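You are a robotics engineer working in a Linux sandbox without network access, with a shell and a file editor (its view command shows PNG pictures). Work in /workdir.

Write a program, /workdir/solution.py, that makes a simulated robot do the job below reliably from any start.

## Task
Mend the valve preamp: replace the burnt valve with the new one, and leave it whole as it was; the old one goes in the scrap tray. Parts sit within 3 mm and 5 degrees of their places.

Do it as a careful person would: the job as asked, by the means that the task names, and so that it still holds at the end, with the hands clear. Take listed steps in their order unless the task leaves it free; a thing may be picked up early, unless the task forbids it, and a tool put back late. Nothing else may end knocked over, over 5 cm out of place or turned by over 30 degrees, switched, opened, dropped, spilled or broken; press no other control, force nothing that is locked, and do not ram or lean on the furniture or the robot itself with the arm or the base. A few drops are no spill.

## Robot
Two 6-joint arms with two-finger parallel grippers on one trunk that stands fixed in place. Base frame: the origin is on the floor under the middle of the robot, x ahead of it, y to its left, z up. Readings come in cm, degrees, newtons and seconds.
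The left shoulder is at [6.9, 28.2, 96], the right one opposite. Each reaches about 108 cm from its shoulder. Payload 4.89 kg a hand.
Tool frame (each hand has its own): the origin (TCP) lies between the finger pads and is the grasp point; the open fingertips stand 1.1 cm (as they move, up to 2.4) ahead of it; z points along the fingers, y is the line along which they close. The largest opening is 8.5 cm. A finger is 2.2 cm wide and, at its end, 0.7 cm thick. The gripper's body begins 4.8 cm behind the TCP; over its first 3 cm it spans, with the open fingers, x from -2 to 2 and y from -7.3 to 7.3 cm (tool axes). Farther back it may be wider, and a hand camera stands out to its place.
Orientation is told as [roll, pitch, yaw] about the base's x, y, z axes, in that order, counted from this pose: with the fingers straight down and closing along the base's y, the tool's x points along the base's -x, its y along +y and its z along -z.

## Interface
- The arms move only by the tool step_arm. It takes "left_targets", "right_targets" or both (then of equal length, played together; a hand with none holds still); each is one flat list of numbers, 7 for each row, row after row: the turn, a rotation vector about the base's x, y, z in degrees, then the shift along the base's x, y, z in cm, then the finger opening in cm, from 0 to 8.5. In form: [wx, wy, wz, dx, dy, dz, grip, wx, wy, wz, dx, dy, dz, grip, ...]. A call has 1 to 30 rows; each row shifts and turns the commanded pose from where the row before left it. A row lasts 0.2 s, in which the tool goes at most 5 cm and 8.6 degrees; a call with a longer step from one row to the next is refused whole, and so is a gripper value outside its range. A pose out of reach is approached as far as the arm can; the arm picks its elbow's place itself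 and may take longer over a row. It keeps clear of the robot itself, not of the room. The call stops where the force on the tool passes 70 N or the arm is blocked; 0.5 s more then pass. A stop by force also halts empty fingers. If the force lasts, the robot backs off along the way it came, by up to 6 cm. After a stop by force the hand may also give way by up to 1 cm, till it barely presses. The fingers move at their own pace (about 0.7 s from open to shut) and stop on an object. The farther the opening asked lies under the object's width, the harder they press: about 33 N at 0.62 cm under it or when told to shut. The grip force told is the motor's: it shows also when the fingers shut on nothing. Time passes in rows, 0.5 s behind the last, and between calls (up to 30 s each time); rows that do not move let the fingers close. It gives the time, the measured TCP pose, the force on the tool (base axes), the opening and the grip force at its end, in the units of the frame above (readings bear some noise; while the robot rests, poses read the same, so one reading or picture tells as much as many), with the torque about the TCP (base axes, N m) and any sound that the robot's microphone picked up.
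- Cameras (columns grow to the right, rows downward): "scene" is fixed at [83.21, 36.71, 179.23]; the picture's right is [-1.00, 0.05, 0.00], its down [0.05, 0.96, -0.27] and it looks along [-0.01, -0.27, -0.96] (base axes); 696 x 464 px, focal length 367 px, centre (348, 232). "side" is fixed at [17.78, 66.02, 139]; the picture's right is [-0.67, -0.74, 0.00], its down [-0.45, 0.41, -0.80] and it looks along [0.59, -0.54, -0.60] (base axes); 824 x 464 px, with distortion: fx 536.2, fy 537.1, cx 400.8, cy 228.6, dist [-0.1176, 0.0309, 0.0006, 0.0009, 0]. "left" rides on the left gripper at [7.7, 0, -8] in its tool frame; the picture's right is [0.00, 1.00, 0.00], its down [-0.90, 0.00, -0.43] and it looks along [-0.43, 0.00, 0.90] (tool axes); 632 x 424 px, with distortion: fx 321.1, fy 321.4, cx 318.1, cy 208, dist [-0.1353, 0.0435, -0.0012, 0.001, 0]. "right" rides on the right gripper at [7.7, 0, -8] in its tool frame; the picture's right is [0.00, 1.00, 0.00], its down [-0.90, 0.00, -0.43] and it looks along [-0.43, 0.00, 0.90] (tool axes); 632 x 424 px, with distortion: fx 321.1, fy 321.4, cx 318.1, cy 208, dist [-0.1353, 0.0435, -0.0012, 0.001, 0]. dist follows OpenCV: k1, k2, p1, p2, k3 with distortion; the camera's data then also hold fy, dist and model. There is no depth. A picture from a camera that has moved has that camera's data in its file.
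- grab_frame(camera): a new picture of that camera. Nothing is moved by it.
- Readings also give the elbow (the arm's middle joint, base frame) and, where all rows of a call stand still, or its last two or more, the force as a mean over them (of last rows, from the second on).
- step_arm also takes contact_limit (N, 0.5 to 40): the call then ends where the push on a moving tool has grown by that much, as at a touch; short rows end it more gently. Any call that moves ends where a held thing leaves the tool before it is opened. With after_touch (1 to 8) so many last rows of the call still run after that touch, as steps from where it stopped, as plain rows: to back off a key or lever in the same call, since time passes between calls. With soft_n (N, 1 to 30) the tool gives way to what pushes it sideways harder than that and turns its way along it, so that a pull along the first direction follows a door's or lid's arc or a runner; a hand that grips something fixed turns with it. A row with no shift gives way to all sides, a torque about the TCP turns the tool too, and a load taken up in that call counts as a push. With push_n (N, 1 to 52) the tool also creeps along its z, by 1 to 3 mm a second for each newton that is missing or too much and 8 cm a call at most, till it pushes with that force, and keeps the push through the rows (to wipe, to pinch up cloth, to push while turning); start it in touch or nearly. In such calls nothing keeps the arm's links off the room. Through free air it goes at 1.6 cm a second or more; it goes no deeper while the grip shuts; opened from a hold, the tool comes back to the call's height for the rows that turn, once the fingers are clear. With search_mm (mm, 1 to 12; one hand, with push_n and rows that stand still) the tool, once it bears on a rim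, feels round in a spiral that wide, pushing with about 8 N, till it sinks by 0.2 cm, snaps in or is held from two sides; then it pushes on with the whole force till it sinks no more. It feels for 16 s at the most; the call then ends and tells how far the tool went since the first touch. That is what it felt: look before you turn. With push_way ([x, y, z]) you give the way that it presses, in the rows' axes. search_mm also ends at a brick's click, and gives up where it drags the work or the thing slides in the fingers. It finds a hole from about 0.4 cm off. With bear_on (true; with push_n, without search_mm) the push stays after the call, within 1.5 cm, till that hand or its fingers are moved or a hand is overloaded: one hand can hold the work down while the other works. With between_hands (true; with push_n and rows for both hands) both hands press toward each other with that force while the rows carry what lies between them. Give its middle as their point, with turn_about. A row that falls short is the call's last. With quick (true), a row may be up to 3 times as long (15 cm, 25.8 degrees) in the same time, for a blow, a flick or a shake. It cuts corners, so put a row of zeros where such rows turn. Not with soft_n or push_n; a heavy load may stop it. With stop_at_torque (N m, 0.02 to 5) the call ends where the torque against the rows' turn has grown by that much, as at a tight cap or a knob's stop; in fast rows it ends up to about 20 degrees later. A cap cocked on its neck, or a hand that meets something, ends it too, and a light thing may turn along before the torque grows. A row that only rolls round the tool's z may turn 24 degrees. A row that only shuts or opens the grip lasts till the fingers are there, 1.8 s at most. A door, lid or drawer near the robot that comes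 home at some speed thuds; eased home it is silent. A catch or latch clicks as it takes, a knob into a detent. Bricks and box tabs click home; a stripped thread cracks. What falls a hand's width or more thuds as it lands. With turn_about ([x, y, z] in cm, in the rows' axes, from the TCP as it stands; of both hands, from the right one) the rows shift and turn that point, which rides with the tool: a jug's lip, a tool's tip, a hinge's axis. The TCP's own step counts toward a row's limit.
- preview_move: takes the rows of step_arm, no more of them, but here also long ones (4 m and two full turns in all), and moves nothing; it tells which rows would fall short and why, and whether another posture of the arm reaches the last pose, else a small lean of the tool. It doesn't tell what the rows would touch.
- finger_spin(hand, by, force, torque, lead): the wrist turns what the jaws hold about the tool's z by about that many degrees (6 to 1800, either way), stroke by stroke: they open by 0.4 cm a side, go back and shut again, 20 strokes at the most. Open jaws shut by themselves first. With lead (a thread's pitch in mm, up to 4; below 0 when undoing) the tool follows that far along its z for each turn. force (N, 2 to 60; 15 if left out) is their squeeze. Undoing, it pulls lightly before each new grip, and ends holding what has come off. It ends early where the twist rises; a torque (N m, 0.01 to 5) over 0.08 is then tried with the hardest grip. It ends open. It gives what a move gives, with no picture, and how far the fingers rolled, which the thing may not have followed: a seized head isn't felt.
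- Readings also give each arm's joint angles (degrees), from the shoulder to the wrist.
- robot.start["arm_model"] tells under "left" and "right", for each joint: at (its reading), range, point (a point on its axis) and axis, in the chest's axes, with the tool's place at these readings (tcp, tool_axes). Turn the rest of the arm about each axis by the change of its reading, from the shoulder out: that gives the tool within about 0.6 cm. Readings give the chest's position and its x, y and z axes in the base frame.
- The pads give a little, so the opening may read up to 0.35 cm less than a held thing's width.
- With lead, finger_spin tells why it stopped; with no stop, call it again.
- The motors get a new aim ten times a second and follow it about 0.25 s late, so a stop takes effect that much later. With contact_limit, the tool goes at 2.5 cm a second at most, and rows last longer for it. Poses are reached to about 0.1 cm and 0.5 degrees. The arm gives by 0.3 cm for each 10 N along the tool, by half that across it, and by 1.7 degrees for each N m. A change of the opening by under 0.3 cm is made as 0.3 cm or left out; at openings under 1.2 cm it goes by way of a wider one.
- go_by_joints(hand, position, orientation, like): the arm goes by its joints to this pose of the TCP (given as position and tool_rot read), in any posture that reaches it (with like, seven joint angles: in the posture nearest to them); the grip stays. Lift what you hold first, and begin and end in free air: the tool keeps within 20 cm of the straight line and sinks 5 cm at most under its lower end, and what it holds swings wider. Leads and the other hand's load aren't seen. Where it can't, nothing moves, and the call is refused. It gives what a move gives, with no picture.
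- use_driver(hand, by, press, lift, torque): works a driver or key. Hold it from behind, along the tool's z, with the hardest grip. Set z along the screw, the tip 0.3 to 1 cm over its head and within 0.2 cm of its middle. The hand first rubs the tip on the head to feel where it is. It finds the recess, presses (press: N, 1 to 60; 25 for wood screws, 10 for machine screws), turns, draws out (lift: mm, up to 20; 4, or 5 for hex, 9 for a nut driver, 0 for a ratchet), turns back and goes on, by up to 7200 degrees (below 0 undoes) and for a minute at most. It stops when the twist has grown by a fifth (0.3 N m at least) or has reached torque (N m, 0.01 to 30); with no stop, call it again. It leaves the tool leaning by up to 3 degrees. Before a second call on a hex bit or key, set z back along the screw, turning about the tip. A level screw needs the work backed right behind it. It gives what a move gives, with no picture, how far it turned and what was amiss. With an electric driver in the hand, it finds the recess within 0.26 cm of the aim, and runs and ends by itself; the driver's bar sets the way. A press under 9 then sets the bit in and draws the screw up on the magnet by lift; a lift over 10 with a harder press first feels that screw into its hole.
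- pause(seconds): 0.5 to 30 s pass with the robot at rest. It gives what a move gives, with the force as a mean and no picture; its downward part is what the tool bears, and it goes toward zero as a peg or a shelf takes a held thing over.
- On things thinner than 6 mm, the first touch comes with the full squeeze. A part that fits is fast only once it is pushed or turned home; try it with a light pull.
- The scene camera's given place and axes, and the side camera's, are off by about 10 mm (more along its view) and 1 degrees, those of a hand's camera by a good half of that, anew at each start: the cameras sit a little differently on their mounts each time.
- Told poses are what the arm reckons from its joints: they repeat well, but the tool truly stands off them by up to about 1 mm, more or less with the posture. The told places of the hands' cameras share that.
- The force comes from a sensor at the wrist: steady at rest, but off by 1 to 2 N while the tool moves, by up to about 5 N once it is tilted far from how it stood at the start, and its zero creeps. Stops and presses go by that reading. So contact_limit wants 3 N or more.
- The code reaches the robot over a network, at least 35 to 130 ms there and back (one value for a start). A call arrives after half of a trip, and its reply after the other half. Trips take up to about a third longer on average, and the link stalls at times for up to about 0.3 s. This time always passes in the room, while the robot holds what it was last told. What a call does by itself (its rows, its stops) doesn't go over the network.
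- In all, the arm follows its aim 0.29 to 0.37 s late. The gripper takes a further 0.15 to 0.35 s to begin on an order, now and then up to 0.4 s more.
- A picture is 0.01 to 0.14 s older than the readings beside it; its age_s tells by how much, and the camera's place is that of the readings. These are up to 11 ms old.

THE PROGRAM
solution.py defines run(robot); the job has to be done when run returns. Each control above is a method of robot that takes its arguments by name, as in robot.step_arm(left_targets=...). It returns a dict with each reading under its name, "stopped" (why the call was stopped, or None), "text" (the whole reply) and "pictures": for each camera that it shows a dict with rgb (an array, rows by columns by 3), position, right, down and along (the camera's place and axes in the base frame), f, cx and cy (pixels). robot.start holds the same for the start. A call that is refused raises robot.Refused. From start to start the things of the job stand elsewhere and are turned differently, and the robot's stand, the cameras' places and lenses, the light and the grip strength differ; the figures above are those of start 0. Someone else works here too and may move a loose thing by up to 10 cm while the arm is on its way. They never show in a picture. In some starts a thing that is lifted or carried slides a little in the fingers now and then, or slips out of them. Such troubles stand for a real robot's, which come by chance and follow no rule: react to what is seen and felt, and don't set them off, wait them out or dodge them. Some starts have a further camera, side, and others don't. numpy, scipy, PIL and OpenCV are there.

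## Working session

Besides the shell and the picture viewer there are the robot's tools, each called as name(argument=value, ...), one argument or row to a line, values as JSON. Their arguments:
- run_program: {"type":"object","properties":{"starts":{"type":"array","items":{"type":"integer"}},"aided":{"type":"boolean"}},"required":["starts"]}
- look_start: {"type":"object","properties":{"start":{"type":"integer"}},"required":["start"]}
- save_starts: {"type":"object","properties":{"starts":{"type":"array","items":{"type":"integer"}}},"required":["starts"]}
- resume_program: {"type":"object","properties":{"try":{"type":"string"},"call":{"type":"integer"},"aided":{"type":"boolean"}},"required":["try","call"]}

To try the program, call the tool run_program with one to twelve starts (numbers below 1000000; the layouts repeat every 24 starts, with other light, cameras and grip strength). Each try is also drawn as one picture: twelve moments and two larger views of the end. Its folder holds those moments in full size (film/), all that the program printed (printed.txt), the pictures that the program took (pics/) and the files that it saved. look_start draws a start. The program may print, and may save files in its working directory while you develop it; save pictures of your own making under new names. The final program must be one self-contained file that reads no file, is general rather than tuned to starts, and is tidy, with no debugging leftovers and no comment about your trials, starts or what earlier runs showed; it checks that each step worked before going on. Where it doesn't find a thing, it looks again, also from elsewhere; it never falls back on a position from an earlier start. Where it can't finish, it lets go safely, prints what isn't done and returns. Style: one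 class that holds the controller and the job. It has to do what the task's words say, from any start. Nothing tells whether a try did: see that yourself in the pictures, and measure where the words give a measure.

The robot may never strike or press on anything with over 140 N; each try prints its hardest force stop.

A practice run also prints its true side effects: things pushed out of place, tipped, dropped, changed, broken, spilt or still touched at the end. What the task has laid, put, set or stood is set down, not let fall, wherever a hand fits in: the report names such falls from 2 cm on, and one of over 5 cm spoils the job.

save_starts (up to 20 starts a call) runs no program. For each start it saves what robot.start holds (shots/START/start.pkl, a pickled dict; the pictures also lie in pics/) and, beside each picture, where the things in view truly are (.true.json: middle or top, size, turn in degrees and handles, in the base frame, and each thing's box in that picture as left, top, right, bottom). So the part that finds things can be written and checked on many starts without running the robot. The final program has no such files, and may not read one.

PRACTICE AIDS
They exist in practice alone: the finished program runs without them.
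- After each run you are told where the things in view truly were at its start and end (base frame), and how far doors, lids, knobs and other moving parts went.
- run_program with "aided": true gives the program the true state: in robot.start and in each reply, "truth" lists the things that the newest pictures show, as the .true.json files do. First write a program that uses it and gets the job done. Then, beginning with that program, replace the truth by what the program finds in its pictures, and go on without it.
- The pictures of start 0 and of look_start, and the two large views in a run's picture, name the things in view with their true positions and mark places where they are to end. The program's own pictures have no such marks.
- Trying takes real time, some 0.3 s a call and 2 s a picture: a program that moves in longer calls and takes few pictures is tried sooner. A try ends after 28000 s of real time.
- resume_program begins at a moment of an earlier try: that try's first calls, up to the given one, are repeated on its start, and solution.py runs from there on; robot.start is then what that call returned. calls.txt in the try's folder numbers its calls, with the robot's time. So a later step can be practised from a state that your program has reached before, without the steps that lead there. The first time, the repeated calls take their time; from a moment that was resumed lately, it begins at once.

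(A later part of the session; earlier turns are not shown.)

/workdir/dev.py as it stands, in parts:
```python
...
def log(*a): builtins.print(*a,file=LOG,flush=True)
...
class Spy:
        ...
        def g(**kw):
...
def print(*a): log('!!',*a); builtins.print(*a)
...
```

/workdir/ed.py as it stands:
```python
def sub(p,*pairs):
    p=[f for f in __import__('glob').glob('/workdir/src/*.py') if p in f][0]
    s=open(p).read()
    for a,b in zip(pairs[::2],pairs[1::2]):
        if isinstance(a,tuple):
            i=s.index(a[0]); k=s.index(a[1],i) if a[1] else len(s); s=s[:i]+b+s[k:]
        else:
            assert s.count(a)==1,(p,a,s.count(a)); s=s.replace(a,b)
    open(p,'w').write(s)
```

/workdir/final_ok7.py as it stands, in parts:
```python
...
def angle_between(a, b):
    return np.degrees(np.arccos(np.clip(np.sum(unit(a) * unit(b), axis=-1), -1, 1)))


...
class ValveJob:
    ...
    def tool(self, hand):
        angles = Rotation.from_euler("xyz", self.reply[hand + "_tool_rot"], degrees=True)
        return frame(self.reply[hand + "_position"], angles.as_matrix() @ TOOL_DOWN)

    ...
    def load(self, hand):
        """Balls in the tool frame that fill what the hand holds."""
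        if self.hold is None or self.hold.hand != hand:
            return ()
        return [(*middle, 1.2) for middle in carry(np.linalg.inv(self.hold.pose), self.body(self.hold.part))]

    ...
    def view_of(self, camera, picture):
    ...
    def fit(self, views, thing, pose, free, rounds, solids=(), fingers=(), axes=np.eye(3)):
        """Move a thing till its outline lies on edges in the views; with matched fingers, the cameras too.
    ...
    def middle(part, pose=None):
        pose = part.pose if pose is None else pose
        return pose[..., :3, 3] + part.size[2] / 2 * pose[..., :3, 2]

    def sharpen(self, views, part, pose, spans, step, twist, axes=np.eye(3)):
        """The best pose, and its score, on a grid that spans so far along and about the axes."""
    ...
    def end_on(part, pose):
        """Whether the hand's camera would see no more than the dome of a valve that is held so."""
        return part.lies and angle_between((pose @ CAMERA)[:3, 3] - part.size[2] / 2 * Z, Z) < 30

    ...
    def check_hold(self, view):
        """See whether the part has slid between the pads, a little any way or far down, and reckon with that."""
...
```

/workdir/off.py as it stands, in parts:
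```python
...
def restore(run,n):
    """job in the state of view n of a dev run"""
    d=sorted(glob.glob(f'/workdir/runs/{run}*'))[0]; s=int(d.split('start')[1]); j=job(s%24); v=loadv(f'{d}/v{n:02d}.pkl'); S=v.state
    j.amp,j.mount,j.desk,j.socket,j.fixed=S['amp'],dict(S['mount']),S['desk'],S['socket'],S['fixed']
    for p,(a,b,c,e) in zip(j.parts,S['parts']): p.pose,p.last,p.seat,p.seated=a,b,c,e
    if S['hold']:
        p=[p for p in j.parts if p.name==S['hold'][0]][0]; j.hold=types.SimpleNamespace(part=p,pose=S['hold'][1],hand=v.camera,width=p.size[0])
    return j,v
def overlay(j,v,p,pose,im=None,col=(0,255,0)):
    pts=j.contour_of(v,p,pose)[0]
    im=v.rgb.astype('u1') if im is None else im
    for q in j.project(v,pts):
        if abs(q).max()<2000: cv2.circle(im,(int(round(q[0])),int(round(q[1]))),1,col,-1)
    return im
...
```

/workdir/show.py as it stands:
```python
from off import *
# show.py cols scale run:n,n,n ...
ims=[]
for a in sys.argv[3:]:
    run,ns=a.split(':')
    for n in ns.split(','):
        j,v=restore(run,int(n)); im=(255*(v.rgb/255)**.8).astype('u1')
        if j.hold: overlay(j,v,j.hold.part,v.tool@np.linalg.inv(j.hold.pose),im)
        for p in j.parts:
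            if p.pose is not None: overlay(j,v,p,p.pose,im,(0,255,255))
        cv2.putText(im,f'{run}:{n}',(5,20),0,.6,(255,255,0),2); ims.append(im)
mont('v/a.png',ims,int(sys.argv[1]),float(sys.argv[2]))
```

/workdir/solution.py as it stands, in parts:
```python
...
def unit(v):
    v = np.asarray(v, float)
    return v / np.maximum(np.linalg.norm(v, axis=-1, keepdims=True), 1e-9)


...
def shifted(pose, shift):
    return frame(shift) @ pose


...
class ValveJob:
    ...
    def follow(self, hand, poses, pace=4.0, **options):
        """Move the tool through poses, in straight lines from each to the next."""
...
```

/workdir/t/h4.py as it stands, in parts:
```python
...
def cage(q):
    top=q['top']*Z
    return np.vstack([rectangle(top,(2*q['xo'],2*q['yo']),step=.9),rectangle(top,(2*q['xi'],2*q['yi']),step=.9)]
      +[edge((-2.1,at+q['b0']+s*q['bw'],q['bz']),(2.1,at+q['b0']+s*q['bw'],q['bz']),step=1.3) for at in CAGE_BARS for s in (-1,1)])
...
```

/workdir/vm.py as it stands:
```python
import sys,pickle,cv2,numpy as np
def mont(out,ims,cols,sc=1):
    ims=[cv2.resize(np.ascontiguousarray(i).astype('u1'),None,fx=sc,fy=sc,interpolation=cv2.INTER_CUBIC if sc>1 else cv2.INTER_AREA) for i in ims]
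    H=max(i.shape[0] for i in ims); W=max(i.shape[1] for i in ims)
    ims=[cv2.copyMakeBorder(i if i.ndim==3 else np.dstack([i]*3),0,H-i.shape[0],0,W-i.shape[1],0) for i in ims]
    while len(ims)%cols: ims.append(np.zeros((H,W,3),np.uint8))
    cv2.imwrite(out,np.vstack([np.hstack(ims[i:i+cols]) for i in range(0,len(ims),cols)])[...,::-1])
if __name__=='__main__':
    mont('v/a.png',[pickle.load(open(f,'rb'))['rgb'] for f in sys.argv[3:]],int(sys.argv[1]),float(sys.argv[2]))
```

View /workdir/v/a.png

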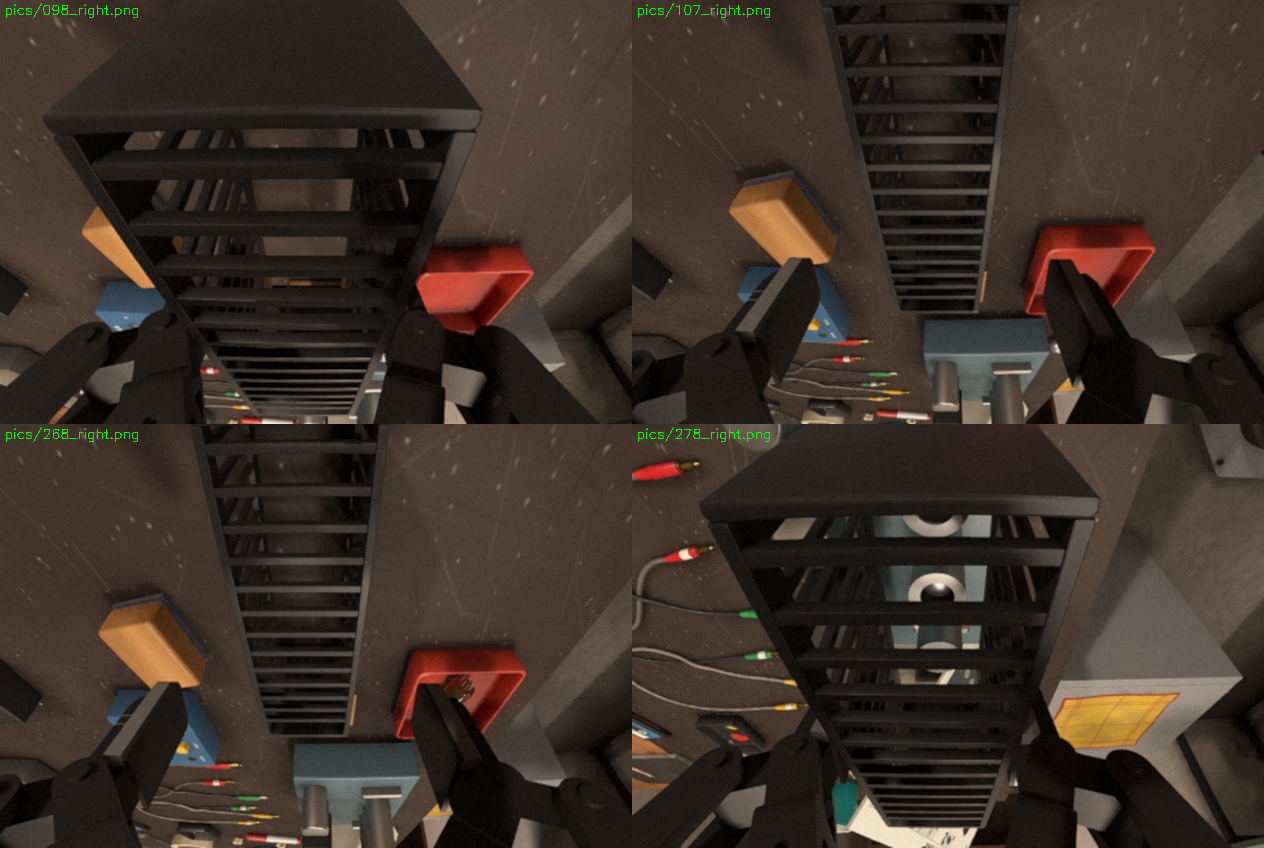

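```bash
cd /workdir && cat off.py; cat py; grep -n "grip cage\|hold cage\|give\|confirm cage\|!!" runs/039_start149/log.txt | cut -c1-200
```

```text
import pickle,glob,json,time,sys,types,numpy as np,cv2
np.set_printoptions(precision=2,suppress=True,linewidth=170)
src=''.join(open(f).read() for f in sorted(glob.glob('/workdir/src/*.py')))
exec(compile(src,'sol','exec'),globals())
def job(s):
    r=types.SimpleNamespace(start=pickle.load(open(f'/workdir/shots/{s}/start.pkl','rb')))
    return ValveJob(r)
def truth(s,name):
    for f in glob.glob(f'/workdir/shots/{s}/pics/*.true.json'):
        for t in json.load(open(f))['things']:
            if t['name']==name and 'centre' in t: return t
    for k in (s%24,s%24+24):
        for f in glob.glob(f'/workdir/shots/{k}/pics/*.true.json'):
            for t in json.load(open(f))['things']:
                if t['name']==name and 'centre' in t: return t
    return dict(centre=[0,0,0],yaw=0)
def true_amp(s):
    t=truth(s%24,'valve cage'); R=turn(Z,t['yaw']+90)
    return frame(np.array([*t['centre'][:2],71])+R@[3,0,0],R)
from vm import mont
RUNS={int(d.split('start')[1]):d for d in sorted(glob.glob('/workdir/runs/00[789]_start*'))}
def loadv(f):
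    v=types.SimpleNamespace(**pickle.load(open(f,'rb'))); v.rgb=v.rgb.astype('f4')
    if v.tool is not None: v.tool=v.told@np.linalg.inv(CAMERA)
    return v
def views(s,tag='survey'): return [loadv(f) for f in sorted(glob.glob(RUNS[s]+f'/v*_{tag}.pkl'))]
def draw(j,v,pts,col=(0,255,0),sc=1,im=None):
    im=cv2.resize(v.rgb.astype('u1'),None,fx=sc,fy=sc,interpolation=cv2.INTER_CUBIC) if im is None else im
    for p in (j.project(v,pts).reshape(-1,2)+.5)*sc-.5:
        if 0<=p[0]<im.shape[1]-1 and 0<=p[1]<im.shape[0]-1: im[int(round(p[1])),int(round(p[0]))]=col
    return im
def restore(run,n):
    """job in the state of view n of a dev run"""
    d=sorted(glob.glob(f'/workdir/runs/{run}*'))[0]; s=int(d.split('start')[1]); j=job(s%24); v=loadv(f'{d}/v{n:02d}.pkl'); S=v.state
    j.amp,j.mount,j.desk,j.socket,j.fixed=S['amp'],dict(S['mount']),S['desk'],S['socket'],S['fixed']
    for p,(a,b,c,e) in zip(j.parts,S['parts']): p.pose,p.last,p.seat,p.seated=a,b,c,e
    if S['hold']:
        p=[p for p in j.parts if p.name==S['hold'][0]][0]; j.hold=types.SimpleNamespace(part=p,pose=S['hold'][1],hand=v.camera,width=p.size[0])
    return j,v
def overlay(j,v,p,pose,im=None,col=(0,255,0)):
    pts=j.contour_of(v,p,pose)[0]
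    im=v.rgb.astype('u1') if im is None else im
    for q in j.project(v,pts):
        if abs(q).max()<2000: cv2.circle(im,(int(round(q[0])),int(round(q[1]))),1,col,-1)
    return im
def with_map(j,run):
    M=pickle.load(open(sorted(glob.glob(f'/workdir/runs/{run}*'))[0]+'/map.pkl','rb')); n=M['bare'].shape[0]
    cells=M['corner']+MAP_STEP*np.stack(np.meshgrid(np.arange(n),np.arange(n),[0],indexing='ij'),-1)[:,:,0]
    j.map=types.SimpleNamespace(cells=cells,bare=np.float32(M['bare']),height=M['height'].astype('f8'),empty=M['empty']); b=cells@j.amp[:3,0]; j.map.ledge=b-b[M['bare']].min()+.5; j.update_map(); return j
def set_tool(j,hand,pose,width=8.5):
    j.reply=dict(j.reply); j.reply[hand+'_position']=pose[:3,3]; j.reply[hand+'_tool_rot']=Rotation.from_matrix(pose[:3,:3]@TOOL_DOWN).as_euler('xyz',degrees=True); j.reply[hand+'_width']=width
def rest_pose(j,hand): return j.arm_at(hand, np.array([-22 * j.arms[hand].sense, 2, 90, 0, 0, 0], float))[0]
def finger_outline(self, opening):
    tip, pad = self.fingertip(opening), opening / 2
    lines = [((y, -0.5), (y, -3.4)) for y in (0.1, 0.62)] + [((0.2, z), (0.52, z)) for z in (-0.27, -3.69)]
    return np.vstack([edge(*((1.1, side * (pad + y), tip + z) for y, z in line), step=0.08 + 0.3 * (i < 2)) for side in (-1, 1) for i, line in enumerate(lines)])
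#!/bin/bash
cd /workdir; PYTHONPATH=/workdir:$PYTHONPATH exec python3 "$@"
8: grip cage #60 right tilt 20 cam down open 6.8 cost 0.1/2.2 at [87.12  3.38 81.56] 0.6s
12:   hold cage v18 0.61 0.23 0.23  err [-0.    0.23 -0.14] tilt 0/0
13:   give [ 94.62 -32.64  76.76] tilt 20
16:   confirm cage v19 0.54 [0.04 0.1  0.  ] err [-0.04  0.16 -0.07] tilt 0/0
23:   give [78.07 17.36 76.55] tilt 10
33:   give [ 82.26 -16.37  74.46] tilt 30
43:   give [77.38  7.99 73.74] tilt 10
52:   give [85.77 -1.74 80.61] tilt 45
75:   give [86.75 -0.93 81.35] tilt 10
90: grip cage #225 right tilt 20 cam down open 6.8 cost 0.1/1.1 at [ 94.66 -32.54  76.76] 0.1s
91:   confirm cage v32 0.1 None err [ 7.66  3.36 -0.07] tilt 0/0
92:!! cage: the cage is not where it was
97: grip cage #245 right tilt 20 cam up open 6.8 cost 0.1/1.1 at [ 87.05 -35.76  76.76] 0.1s
98:   confirm cage v38 0.55 [ 0.01 -0.06  0.  ] err [-0.05  0.07 -0.07] tilt 0/0
101:   hold cage v39 0.55 0.26 0.28  err [ 0.04  0.15 -0.06] tilt 0/0
102:   give [87.12  3.38 81.56] tilt 20
115:!! The preamp is mended.
```

```bash
cd /workdir && cat > t/c149.py <<'E'
from off import *
j,v0=restore('039_start149',18)
def lv(n):
    d='runs/038_start149/pics/'; P=json.load(open(d+n+'.json')); P['rgb']=cv2.imread(d+n+'.png')[...,::-1].copy()
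    j.reply=dict(j.reply,right_width=5.2); return j.view_of('right',P)
grip=j.hold.pose; print('grip',grip)
ims=[]
for n in('098_right','278_right'):
    v=lv(n); exp=v.tool@np.linalg.inv(grip); ax=v.tool[:3,:3]
    print(n,'tool',v.tool[:3,3],angle_between(v.tool[:3,2],-Z),'exp',exp[:3,3],'seat',(j.amp@j.cage.seat)[:3,3])
    p,s=j.sharpen([v],j.cage,exp,(.21,.11,.21,0,0,0),.1,2,ax); print(' kept',s)
    p,s=j.sharpen([v],j.cage,exp,(.2,1.5,1.5,6,0,0),.1,2); print(' free',s,(p-exp)[:3,3],Rotation.from_matrix(p[:3,:3]@exp[:3,:3].T).as_rotvec(degrees=True))
    q,sh=j.fit([v],j.cage,p,(.3,.3,.3,3,3,3),((0,3),(0,2))); print(' fit',sh,(q-exp)[:3,3],Rotation.from_matrix(q[:3,:3]@exp[:3,:3].T).as_rotvec(degrees=True))
    j.hold.pose=grip; j.hold.take=v.tool; j.check_hold(v); print(' check_hold ->',(v.tool@np.linalg.inv(j.hold.pose)-exp)[:3,3])
    im=(255*(v.rgb/255)**.6).astype('u1'); overlay(j,v,j.cage,exp,im,(255,0,0)); overlay(j,v,j.cage,q,im); ims.append(im)
mont('v/a.png',ims,2,1)
E
./py t/c149.py
```

```text
grip [[-0.   -1.    0.   -0.  ]
 [-0.94  0.    0.34 -0.7 ]
 [-0.34  0.   -0.94  5.83]
 [ 0.    0.    0.    1.  ]]
098_right tool [ 94.6  -32.52  80.73] 19.95469731949903 exp [ 94.62 -31.82  74.9 ] seat [87.12  4.08 75.73]
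 kept 0.20865049958229065
 free 0.2483922839164734 [-0.2  -1.11 -0.38] [-6.  0.  0.]
 fit 0.4198473282442748 [-0.18 -1.04 -0.39] [-5.84  0.02 -0.05]
 check_hold -> [0. 0. 0.]
278_right tool [87.1   3.48 89.68] 19.856561156371065 exp [87.1   4.17 83.85] seat [87.12  4.08 75.73]
 kept 0.17484763264656067
 free 0.2766035795211792 [ 0.  -1.3 -0.6] [0. 0. 0.]
 fit 0.6695652173913044 [-0.05 -1.28 -0.61] [ 0.08  0.28 -0.02]
 check_hold -> [-0.   -0.08 -0.67]
```

View /workdir/v/a.png

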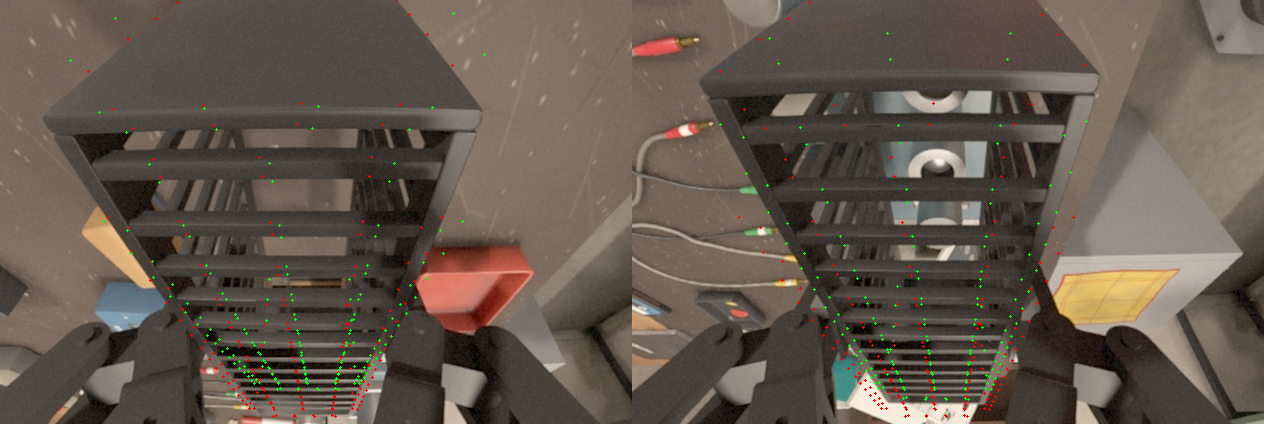

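```bash
cd /workdir && cat > t/hb.py <<'E'
from off import *
import re
# collect in-hand cases
cases=[]
for f in sorted(glob.glob('runs/0[0-9][0-9]_*/log.txt')):
    if f[5:8]<'019': continue
    for l in open(f):
        m=re.match(r' +hold (.*?) v(\d+)',l)
        if m: cases.append((f[5:-8],int(m[2]),m[1]))
out=[]
for run,n,name in cases:
    try: j,v=restore(run,n)
    except Exception as e: continue
    if j.hold is None or v.truth is None: continue
    p=j.hold.part; nm={'cage':'valve cage','shield':'valve shield'}.get(p.name,p.name)
    T=[t for t in v.truth if t['name']==nm and 'centre' in t]
    if not T: continue
    exp=v.tool@np.linalg.inv(j.hold.pose); m=j.middle(p,exp); t=min(T,key=lambda t:np.linalg.norm(m-t['centre']))
    out.append(dict(run=run,n=n,name=name,true=np.array(t['centre']),off=np.array(t['centre'])-m,tilt=t['tilt'],etilt=angle_between(exp[:3,2],Z)))
pickle.dump(out,open('t/hb.pkl','wb'))
import collections
print(collections.Counter(o['name'] for o in out))
for o in out:
    if np.linalg.norm(o['off'])>.38: print(o['run'],o['n'],o['name'],o['off'],o['tilt'],round(o['etilt']))
E
./py t/hb.py
```

```text
Counter({'cage': 252, 'shield': 214, 'new valve': 174, 'burnt valve': 95})
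019_start48 25 cage [-0.01 -0.09 -0.44] 0 0
019_start50 30 new valve [0.36 0.45 0.29] 91 90
019_start50 38 cage [ 0.04 -0.15 -3.01] 0 0
019_start50 39 cage [ 0.03 -1.17 -1.56] 8 0
019_start50 40 cage [ 0.09  0.08 -1.29] 22 0
019_start50 42 cage [ 0.09 -0.71 -0.07] 10 0
019_start50 43 cage [-0.54  0.3  -1.89] 5 0
019_start51 37 cage [ 0.09  0.44 -0.13] 0 0
020_start50 37 cage [ 0.03  0.19 -3.02] 0 0
020_start55 29 new valve [-0.38 -0.21 -0.11] 1 0
020_start55 33 cage [ 0.03 -0.41  0.01] 1 0
020_start58 20 cage [-0.04  0.63 -0.42] 24 0
020_start58 21 cage [-0.1   0.59  3.2 ] 24 0
020_start58 22 cage [0.01 2.45 2.97] 39 1
020_start58 23 cage [ 0.01 -2.51  4.22] 39 0
020_start58 24 cage [-0.01 -3.67  4.31] 49 0
020_start58 57 cage [-0.02  0.03 -0.6 ] 1 0
020_start58 58 cage [-0.05  0.24 -0.92] 24 0
020_start58 59 cage [-0.04  0.38 -0.97] 20 0
020_start58 60 cage [-0.1   0.3   2.74] 20 0
020_start58 61 cage [-0.06 -0.93  1.17] 32 0
020_start58 62 cage [-0.03  0.72  4.06] 32 0
020_start58 63 cage [ 0.01 -1.9   3.75] 45 0
020_start58 64 cage [-0.06 -2.79  4.6 ] 48 0
020_start58 68 cage [-0.07  0.01 -0.62] 0 0
020_start58 69 cage [-0.06  0.23 -0.91] 24 0
020_start58 76 cage [-0.04  0.07 -1.08] 1 0
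020_start59 34 shield [-0.05 -0.08  0.55] 0 0
020_start60 20 cage [ 0.17 -0.74 -0.09] 21 0
020_start60 21 cage [ 0.2  -0.72  2.76] 21 0
020_start60 22 cage [ 0.42 -1.68  3.28] 36 0
021_start62 32 new valve [-0.22 -0.13  0.31] 0 0
022_start72 28 cage [-0.13 -0.1  -0.81] 0 0
022_start72 39 new valve [-0.27  0.3   0.02] 90 90
022_start75 19 cage [-0.17  0.03 -0.42] 0 0
022_start75 44 cage [-0.01  0.31 -0.6 ] 0 0
023_start63 41 cage [-0.05 -0.5   0.1 ] 4 0
023_start63 43 cage [-0.07 -0.93 -0.1 ] 4 0
023_start63 45 cage [-0.03 -0.61 -0.62] 5 0
023_start63 47 cage [ 0.01 -0.9  -0.24] 4 0
023_start63 49 cage [-0.04 -0.89 -0.17] 0 0
023_start63 51 cage [-0.09 -1.02 -0.05] 0 0
023_start63 53 cage [ 0.   -0.96 -0.  ] 0 0
023_start73 26 burnt valve [ 0.07 -0.26  0.34] 91 90
023_start78 19 cage [ 0.01 -0.03 -0.67] 0 0
023_start78 20 cage [-0.01  0.03 -0.59] 0 0
023_start80 23 shield [-0.36  0.15 -0.05] 0 0
023_start81 29 new valve [ 0.03  0.34 -0.16] 88 90
023_start83 19 cage [ 0.07  0.07 -0.73] 0 0
023_start83 30 new valve [-0.26  0.31  0.08] 90 90
023_start84 38 cage [ 0.13  0.32 -0.25] 4 0
023_start84 40 cage [ 0.1  -0.72 -0.03] 4 0
023_start84 42 cage [ 0.16 -0.88 -0.18] 4 0
023_start84 43 cage [ 0.15 -0.85 -0.17] 4 0
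023_start86 19 cage [-0.08  0.02 -1.16] 1 0
025_start88 29 new valve [-0.13 -0.17  0.32] 1 0
025_start93 36 cage [ 0.34 -0.22  0.26] 1 0
025_start93 44 new valve [0.14 0.06 0.57] 102 90
025_start93 47 new valve [-0.33 -0.03  0.23] 1 0
025_start93 51 cage [0.55 0.5  0.17] 0 0
025_start95 39 new valve [-0.13 -0.09 -0.67] 86 90
026_start95 33 cage [-0.05 -0.16 -0.55] 0 0
026_start99 18 cage [-0.11  0.05 -0.72] 0 0
029_start3 6 cage [-0.77 -0.12  0.03] 89 90
030_start3 6 cage [ 0.29  0.03 -0.28] 90 90
030_start3 21 cage [-0.09  0.01 -0.51] 0 0
032_start112 42 cage [-0.17  0.09 -0.94] 0 0
035_start122 33 cage [ 0.14 -0.04 -0.63] 0 0
035_start123 29 new valve [-0.07  0.03  0.46] 1 0
035_start123 33 cage [-0.02 -0.02 -0.47] 0 0
035_start124 36 cage [-0.06  0.   -0.44] 0 0
035_start126 18 cage [-0.09 -0.04 -0.66] 0 0
035_start126 27 new valve [-0.19 -0.31  0.13] 90 90
037_start138 18 cage [-0.03  0.12 -0.58] 1 0
037_start143 24 shield [-0.03  0.1   0.46] 0 0
037_start143 36 cage [ 0.01 -0.12 -0.59] 0 0
039_start149 21 shield [-0.26 -0.2   0.47] 1 0
```

```bash
cd /workdir && cat > t/hb2.py <<'E'
from off import *
from multiprocessing import Pool
C=[o for o in pickle.load(open('t/hb.pkl','rb')) if o['name']==sys.argv[1] and abs(o['tilt']-o['etilt'])<3 and o['run'][:3]>='022']
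def one(o):
    j,v=restore(o['run'],o['n']); g=j.hold; g.take=v.tool; p=g.part; a=g.pose; rec=[]
    sh=j.sharpen
    def s(*a,**k):
        r=sh(*a,**k); rec.append(r); return r
    j.sharpen=s
    if j.end_on(p,g.pose): return None
    j.check_hold(v)
    return dict(o,kept=rec[0][1],score=rec[-1][1],slid=j.middle(p,rec[-1][0])-j.middle(p,v.tool@np.linalg.inv(a)),err=j.middle(p,v.tool@np.linalg.inv(g.pose))-o['true'],took=g.pose is not a)
with Pool(2) as P: R=[r for r in P.map(one,C) if r]
print(len(R),'err>0.35:',sum(np.linalg.norm(r['err'])>.35 for r in R),'median',np.median([np.linalg.norm(r['err']) for r in R]), 'kept median',np.median([r['kept'] for r in R]))
for r in R:
    if np.linalg.norm(r['off'])>.38 or r['took'] or r['score']>r['kept']+.03: print(r['run'],r['n'],'true',r['off'],'found',r['slid'],'%.2f %.2f'%(r['kept'],r['score']),'TOOK'*r['took'],'BAD'*bool(np.linalg.norm(r['err'])>.35))
E
time ./py t/hb2.py cage
```

```text
160 err>0.35: 9 median 0.15621519804895648 kept median 0.20820476859807968
022_start72 28 true [-0.13 -0.1  -0.81] found [-0.  -0.2 -0.8] 0.07 0.25 TOOK 
022_start72 47 true [-0.08  0.09 -0.26] found [ 0.1 -0.  -0.3] 0.16 0.21  
022_start75 19 true [-0.17  0.03 -0.42] found [-0.1  0.  -0.5] 0.13 0.25 TOOK 
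022_start75 44 true [-0.01  0.31 -0.6 ] found [-0.    0.08 -0.67] 0.17 0.36 TOOK 
023_start63 49 true [-0.04 -0.89 -0.17] found [-0.   0.  -0.2] 0.18 0.18  BAD
023_start63 51 true [-0.09 -1.02 -0.05] found [-0.  -0.1 -0.1] 0.13 0.13  BAD
023_start63 53 true [ 0.   -0.96 -0.  ] found [ 0.1 -0.  -0. ] 0.13 0.13  BAD
023_start78 19 true [ 0.01 -0.03 -0.67] found [ 0.  -0.  -0.7] 0.12 0.25 TOOK 
023_start78 20 true [-0.01  0.03 -0.59] found [-0.   0.  -0.6] 0.14 0.31 TOOK 
023_start83 19 true [ 0.07  0.07 -0.73] found [-0.   0.  -0.7] 0.11 0.30 TOOK 
023_start83 37 true [ 0.08  0.11 -0.28] found [-0.   0.1 -0.3] 0.16 0.22  
023_start86 19 true [-0.08  0.02 -1.16] found [ 0.11 -0.03 -1.28] 0.11 0.34 TOOK 
025_start63 36 true [-0.03 -0.08 -0.21] found [ 0.    0.19 -0.47] 0.13 0.23  
025_start93 36 true [ 0.34 -0.22  0.26] found [ 0. -0.  0.] 0.19 0.19  BAD
025_start93 51 true [0.55 0.5  0.17] found [-0.43 -0.56 -0.4 ] 0.12 0.14  BAD
026_start95 33 true [-0.05 -0.16 -0.55] found [-0.   -0.01 -0.51] 0.13 0.24 TOOK 
026_start99 18 true [-0.11  0.05 -0.72] found [ 0.04  0.   -0.81] 0.12 0.30 TOOK 
028_start0 27 true [ 0.01 -0.01 -0.37] found [ 0.    0.14 -0.38] 0.16 0.27 TOOK 
029_start3 6 true [-0.77 -0.12  0.03] found [-0.35 -0.    0.07] 0.17 0.19  BAD
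030_start3 6 true [ 0.29  0.03 -0.28] found [ 0.28 -0.   -0.14] 0.24 0.24  BAD
030_start3 21 true [-0.09  0.01 -0.51] found [-0.02 -0.1  -0.36] 0.26 0.30  BAD
032_start112 42 true [-0.17  0.09 -0.94] found [-0. -0. -1.] 0.10 0.28 TOOK 
032_start112 58 true [-0.01 -0.01 -0.32] found [ 0.03  0.01 -0.41] 0.13 0.26 TOOK 
035_start121 18 true [ 0.08  0.16 -0.22] found [ 0.   0.1 -0.4] 0.18 0.31 TOOK 
035_start121 33 true [ 0.01 -0.04 -0.28] found [-0.   0.1 -0.4] 0.12 0.22  
035_start122 33 true [ 0.14 -0.04 -0.63] found [-0.    0.1  -0.59] 0.12 0.28 TOOK 
035_start123 33 true [-0.02 -0.02 -0.47] found [ 0.    0.01 -0.61] 0.14 0.36 TOOK 
035_start124 36 true [-0.06  0.   -0.44] found [ 0.   0.1 -0.5] 0.12 0.29 TOOK 
035_start126 18 true [-0.09 -0.04 -0.66] found [-0.  -0.  -0.7] 0.11 0.27 TOOK 
035_start132 18 true [ 0.02  0.21 -0.29] found [ 0.06  0.22 -0.34] 0.24 0.32  BAD
037_start138 18 true [-0.03  0.12 -0.58] found [-0.  -0.  -0.6] 0.09 0.21 TOOK 
037_start143 36 true [ 0.01 -0.12 -0.59] found [-0.    0.01 -0.61] 0.13 0.31 TOOK 
real	0m10.456s
user	0m17.544s
sys	0m1.920s
```

```bash
cd /workdir && for p in shield "new valve" "burnt valve"; do ./py t/hb2.py "$p"; done
```

```text
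144 err>0.35: 5 median 0.17782508147752257 kept median 0.4052664041519165
023_start80 23 true [-0.36  0.15 -0.05] found [-0.29  0.08  0.  ] 0.33 0.34  BAD
037_start143 24 true [-0.03  0.1   0.46] found [-0.1   0.03  0.4 ] 0.31 0.34  BAD
039_start149 21 true [-0.26 -0.2   0.47] found [-0.13 -0.08  0.28] 0.42 0.44  BAD
112 err>0.35: 12 median 0.21664766713691883 kept median 0.44443319737911224
022_start72 39 true [-0.27  0.3   0.02] found [ 0.23 -0.2  -0.21] 0.28 0.28  BAD
023_start81 29 true [ 0.03  0.34 -0.16] found [-0.02  0.1  -0.17] 0.59 0.60  BAD
023_start83 30 true [-0.26  0.31  0.08] found [-0.  -0.  -0.2] 0.40 0.40  BAD
025_start88 29 true [-0.13 -0.17  0.32] found [-0.05 -0.04  0.21] 0.43 0.43  BAD
025_start93 47 true [-0.33 -0.03  0.23] found [-0.21  0.03  0.21] 0.42 0.42  BAD
035_start123 29 true [-0.07  0.03  0.46] found [0.17 0.13 0.21] 0.44 0.44  BAD
035_start126 27 true [-0.19 -0.31  0.13] found [ 0.19  0.35 -0.5 ] 0.36 0.38  BAD
037_start135 26 true [-0.03 -0.12  0.05] found [-0.9   0.76 -0.3 ] 0.38 0.43  
037_start140 26 true [-0.04  0.06  0.05] found [-0.54  0.45 -1.  ] 0.35 0.39  
037_start143 29 true [ 0.16  0.02 -0.01] found [ 0.92 -0.77 -0.1 ] 0.34 0.40  
63 err>0.35: 1 median 0.15996215502100247 kept median 0.5981246829032898
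023_start73 26 true [ 0.07 -0.26  0.34] found [ 0.07 -0.12  0.04] 0.58 0.58  BAD
```

```bash
cd /workdir && ./py show.py 2 1 039_start145:16,25,29,31; grep -h "grip new valve" runs/0[23]*_start{1,25,49,73,97,121}/log.txt 2>/dev/null | cut -c1-150
```

```text
 grip new valve #129 None 2.7s
 grip new valve #129 right tilt 90 cam up open 7.6 cost 6.7/13.8 at [ 92.55 -10.26  73.42] 3.3s
 grip new valve #150 right tilt 60 cam up open 3.7 cost 0.3/2.8 at [77.43 -0.2  73.83] 1.6s
 grip new valve #129 None 10.2s
 grip new valve #129 right tilt 90 cam up open 7.6 cost 6.0/13.4 at [ 92.58 -10.24  73.08] 13.9s
 grip new valve #150 right tilt 60 cam up open 3.7 cost 0.3/3.0 at [77.47 -0.21 73.84] 6.7s
 grip new valve #157 right tilt 70 cam up open 3.7 cost 2.0/7.7 at [ 93.63 -21.64  74.1 ] 2.5s
 grip new valve #157 right tilt 90 cam up open 3.7 cost 0.5/5.2 at [ 93.34 -20.18  73.64] 0.9s
 grip new valve #178 right tilt 30 cam up open 3.7 cost 0.1/2.8 at [75.74 -0.1  73.39] 1.2s
 grip new valve #123 None 4.3s
 grip new valve #123 right tilt 90 cam up open 7.6 cost 7.3/12.8 at [ 91.99 -10.58  73.37] 3.5s
 grip new valve #144 right tilt 45 cam up open 3.7 cost 0.2/3.6 at [ 86.66 -25.24  73.7 ] 1.4s
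```

View /workdir/v/a.png

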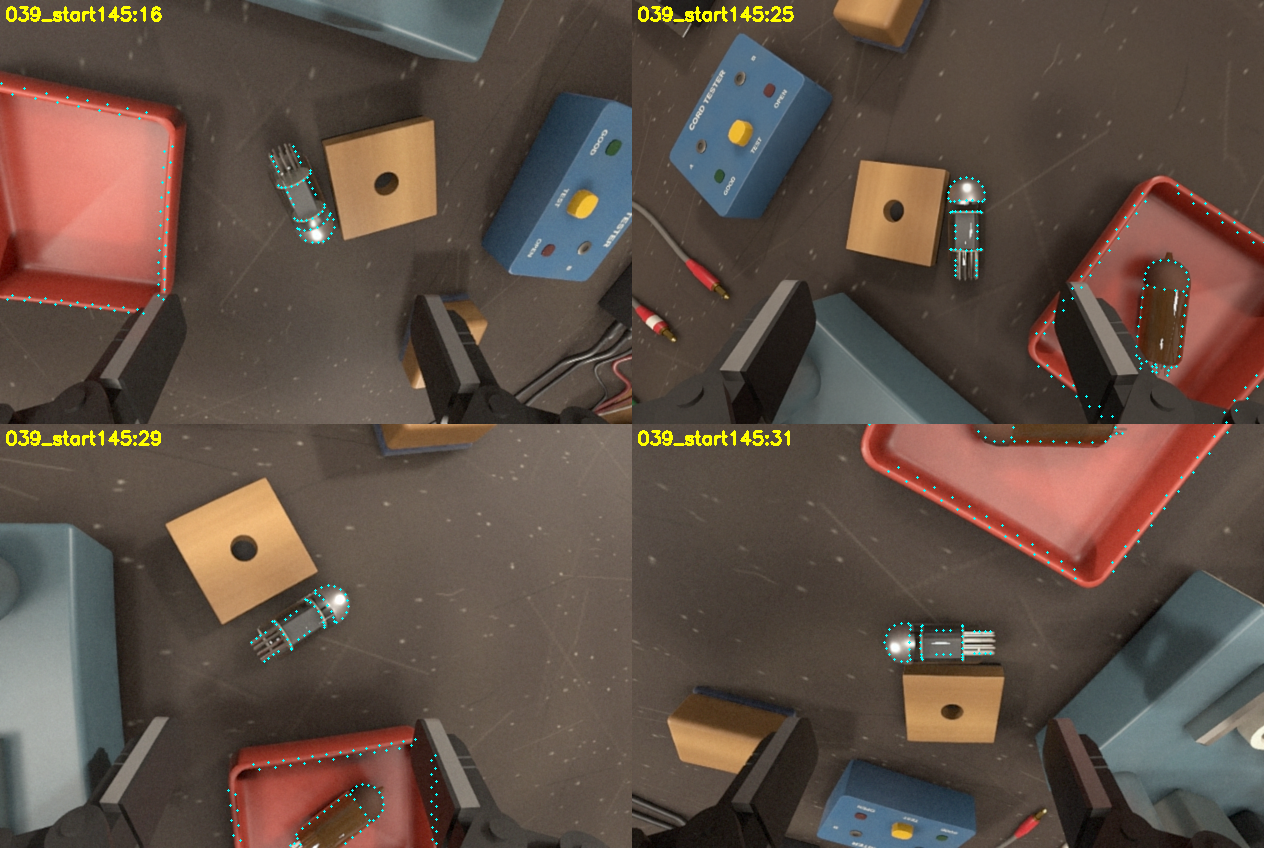

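```bash
cd /workdir && cat > t/e24.py <<'E'
import sys; sys.path.insert(0,'/workdir')
from ed import sub
sub('60_hand',
'''        if score > kept + 0.1:
''','''        if score > kept + np.clip(0.3 * kept, 0.05, 0.1):
''',
'''            if "snap" in self.heard or snug and proud < 1:
                return True
            if went[2] > -0.15:
                other_side = shifted(start, -0.12 * unit(went))
                self.follow(hand, [shifted(at, 0.3 * Z) for at in (self.tool(hand), other_side)])
        return False
''','''            dropped_in = 0.65 < -went[2] < 1.3
            if "snap" in self.heard or (snug or dropped_in) and proud + went[2] < 1:
                return True
            if went[2] > -0.15:
                # The feeling stops at the far end of the part's play, so the seat lies a little way back from there.
                back = shifted(self.tool(hand), -0.3 * unit(went))
                self.follow(hand, [shifted(at, 0.3 * Z) for at in (self.tool(hand), back)])
        return self.tool(hand)[2, 3] < rest + 0.2
''')
E
python3 t/e24.py && ./py t/hb2.py cage | grep -c TOOK; ./py t/hb2.py cage | head -1;  ./py t/hb2.py "new valve" | grep -c TOOK; ./py t/hb2.py shield | grep -c TOOK; cat src/*.py dev.py > solution.py; cat sm2.py | head -30
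```

```text
23
160 err>0.35: 9 median 0.1556502028005916 kept median 0.20820476859807968
0
0
# compact verdicts from logs: python3 sm2.py NNN
import sys,glob,re
for a in sys.argv[1:]:
  for d in sorted(glob.glob(f'runs/{a}*'),key=lambda d:(d[:9],int(d.split('start')[1]))):
    try: L=open(d+'/log.txt').read().splitlines()
    except: print(d,'no log'); continue
    s=int(d.split('start')[1]); print(f'{d[5:]} L{s%24}',L[-1][4:30],'searches',sum('[0, 0, -1]' in l for l in L),'slid',sum('SLID' in l for l in L),[l[3:60] for l in L if l.startswith('!!') and 'mended' not in l or 'Error' in l])
```

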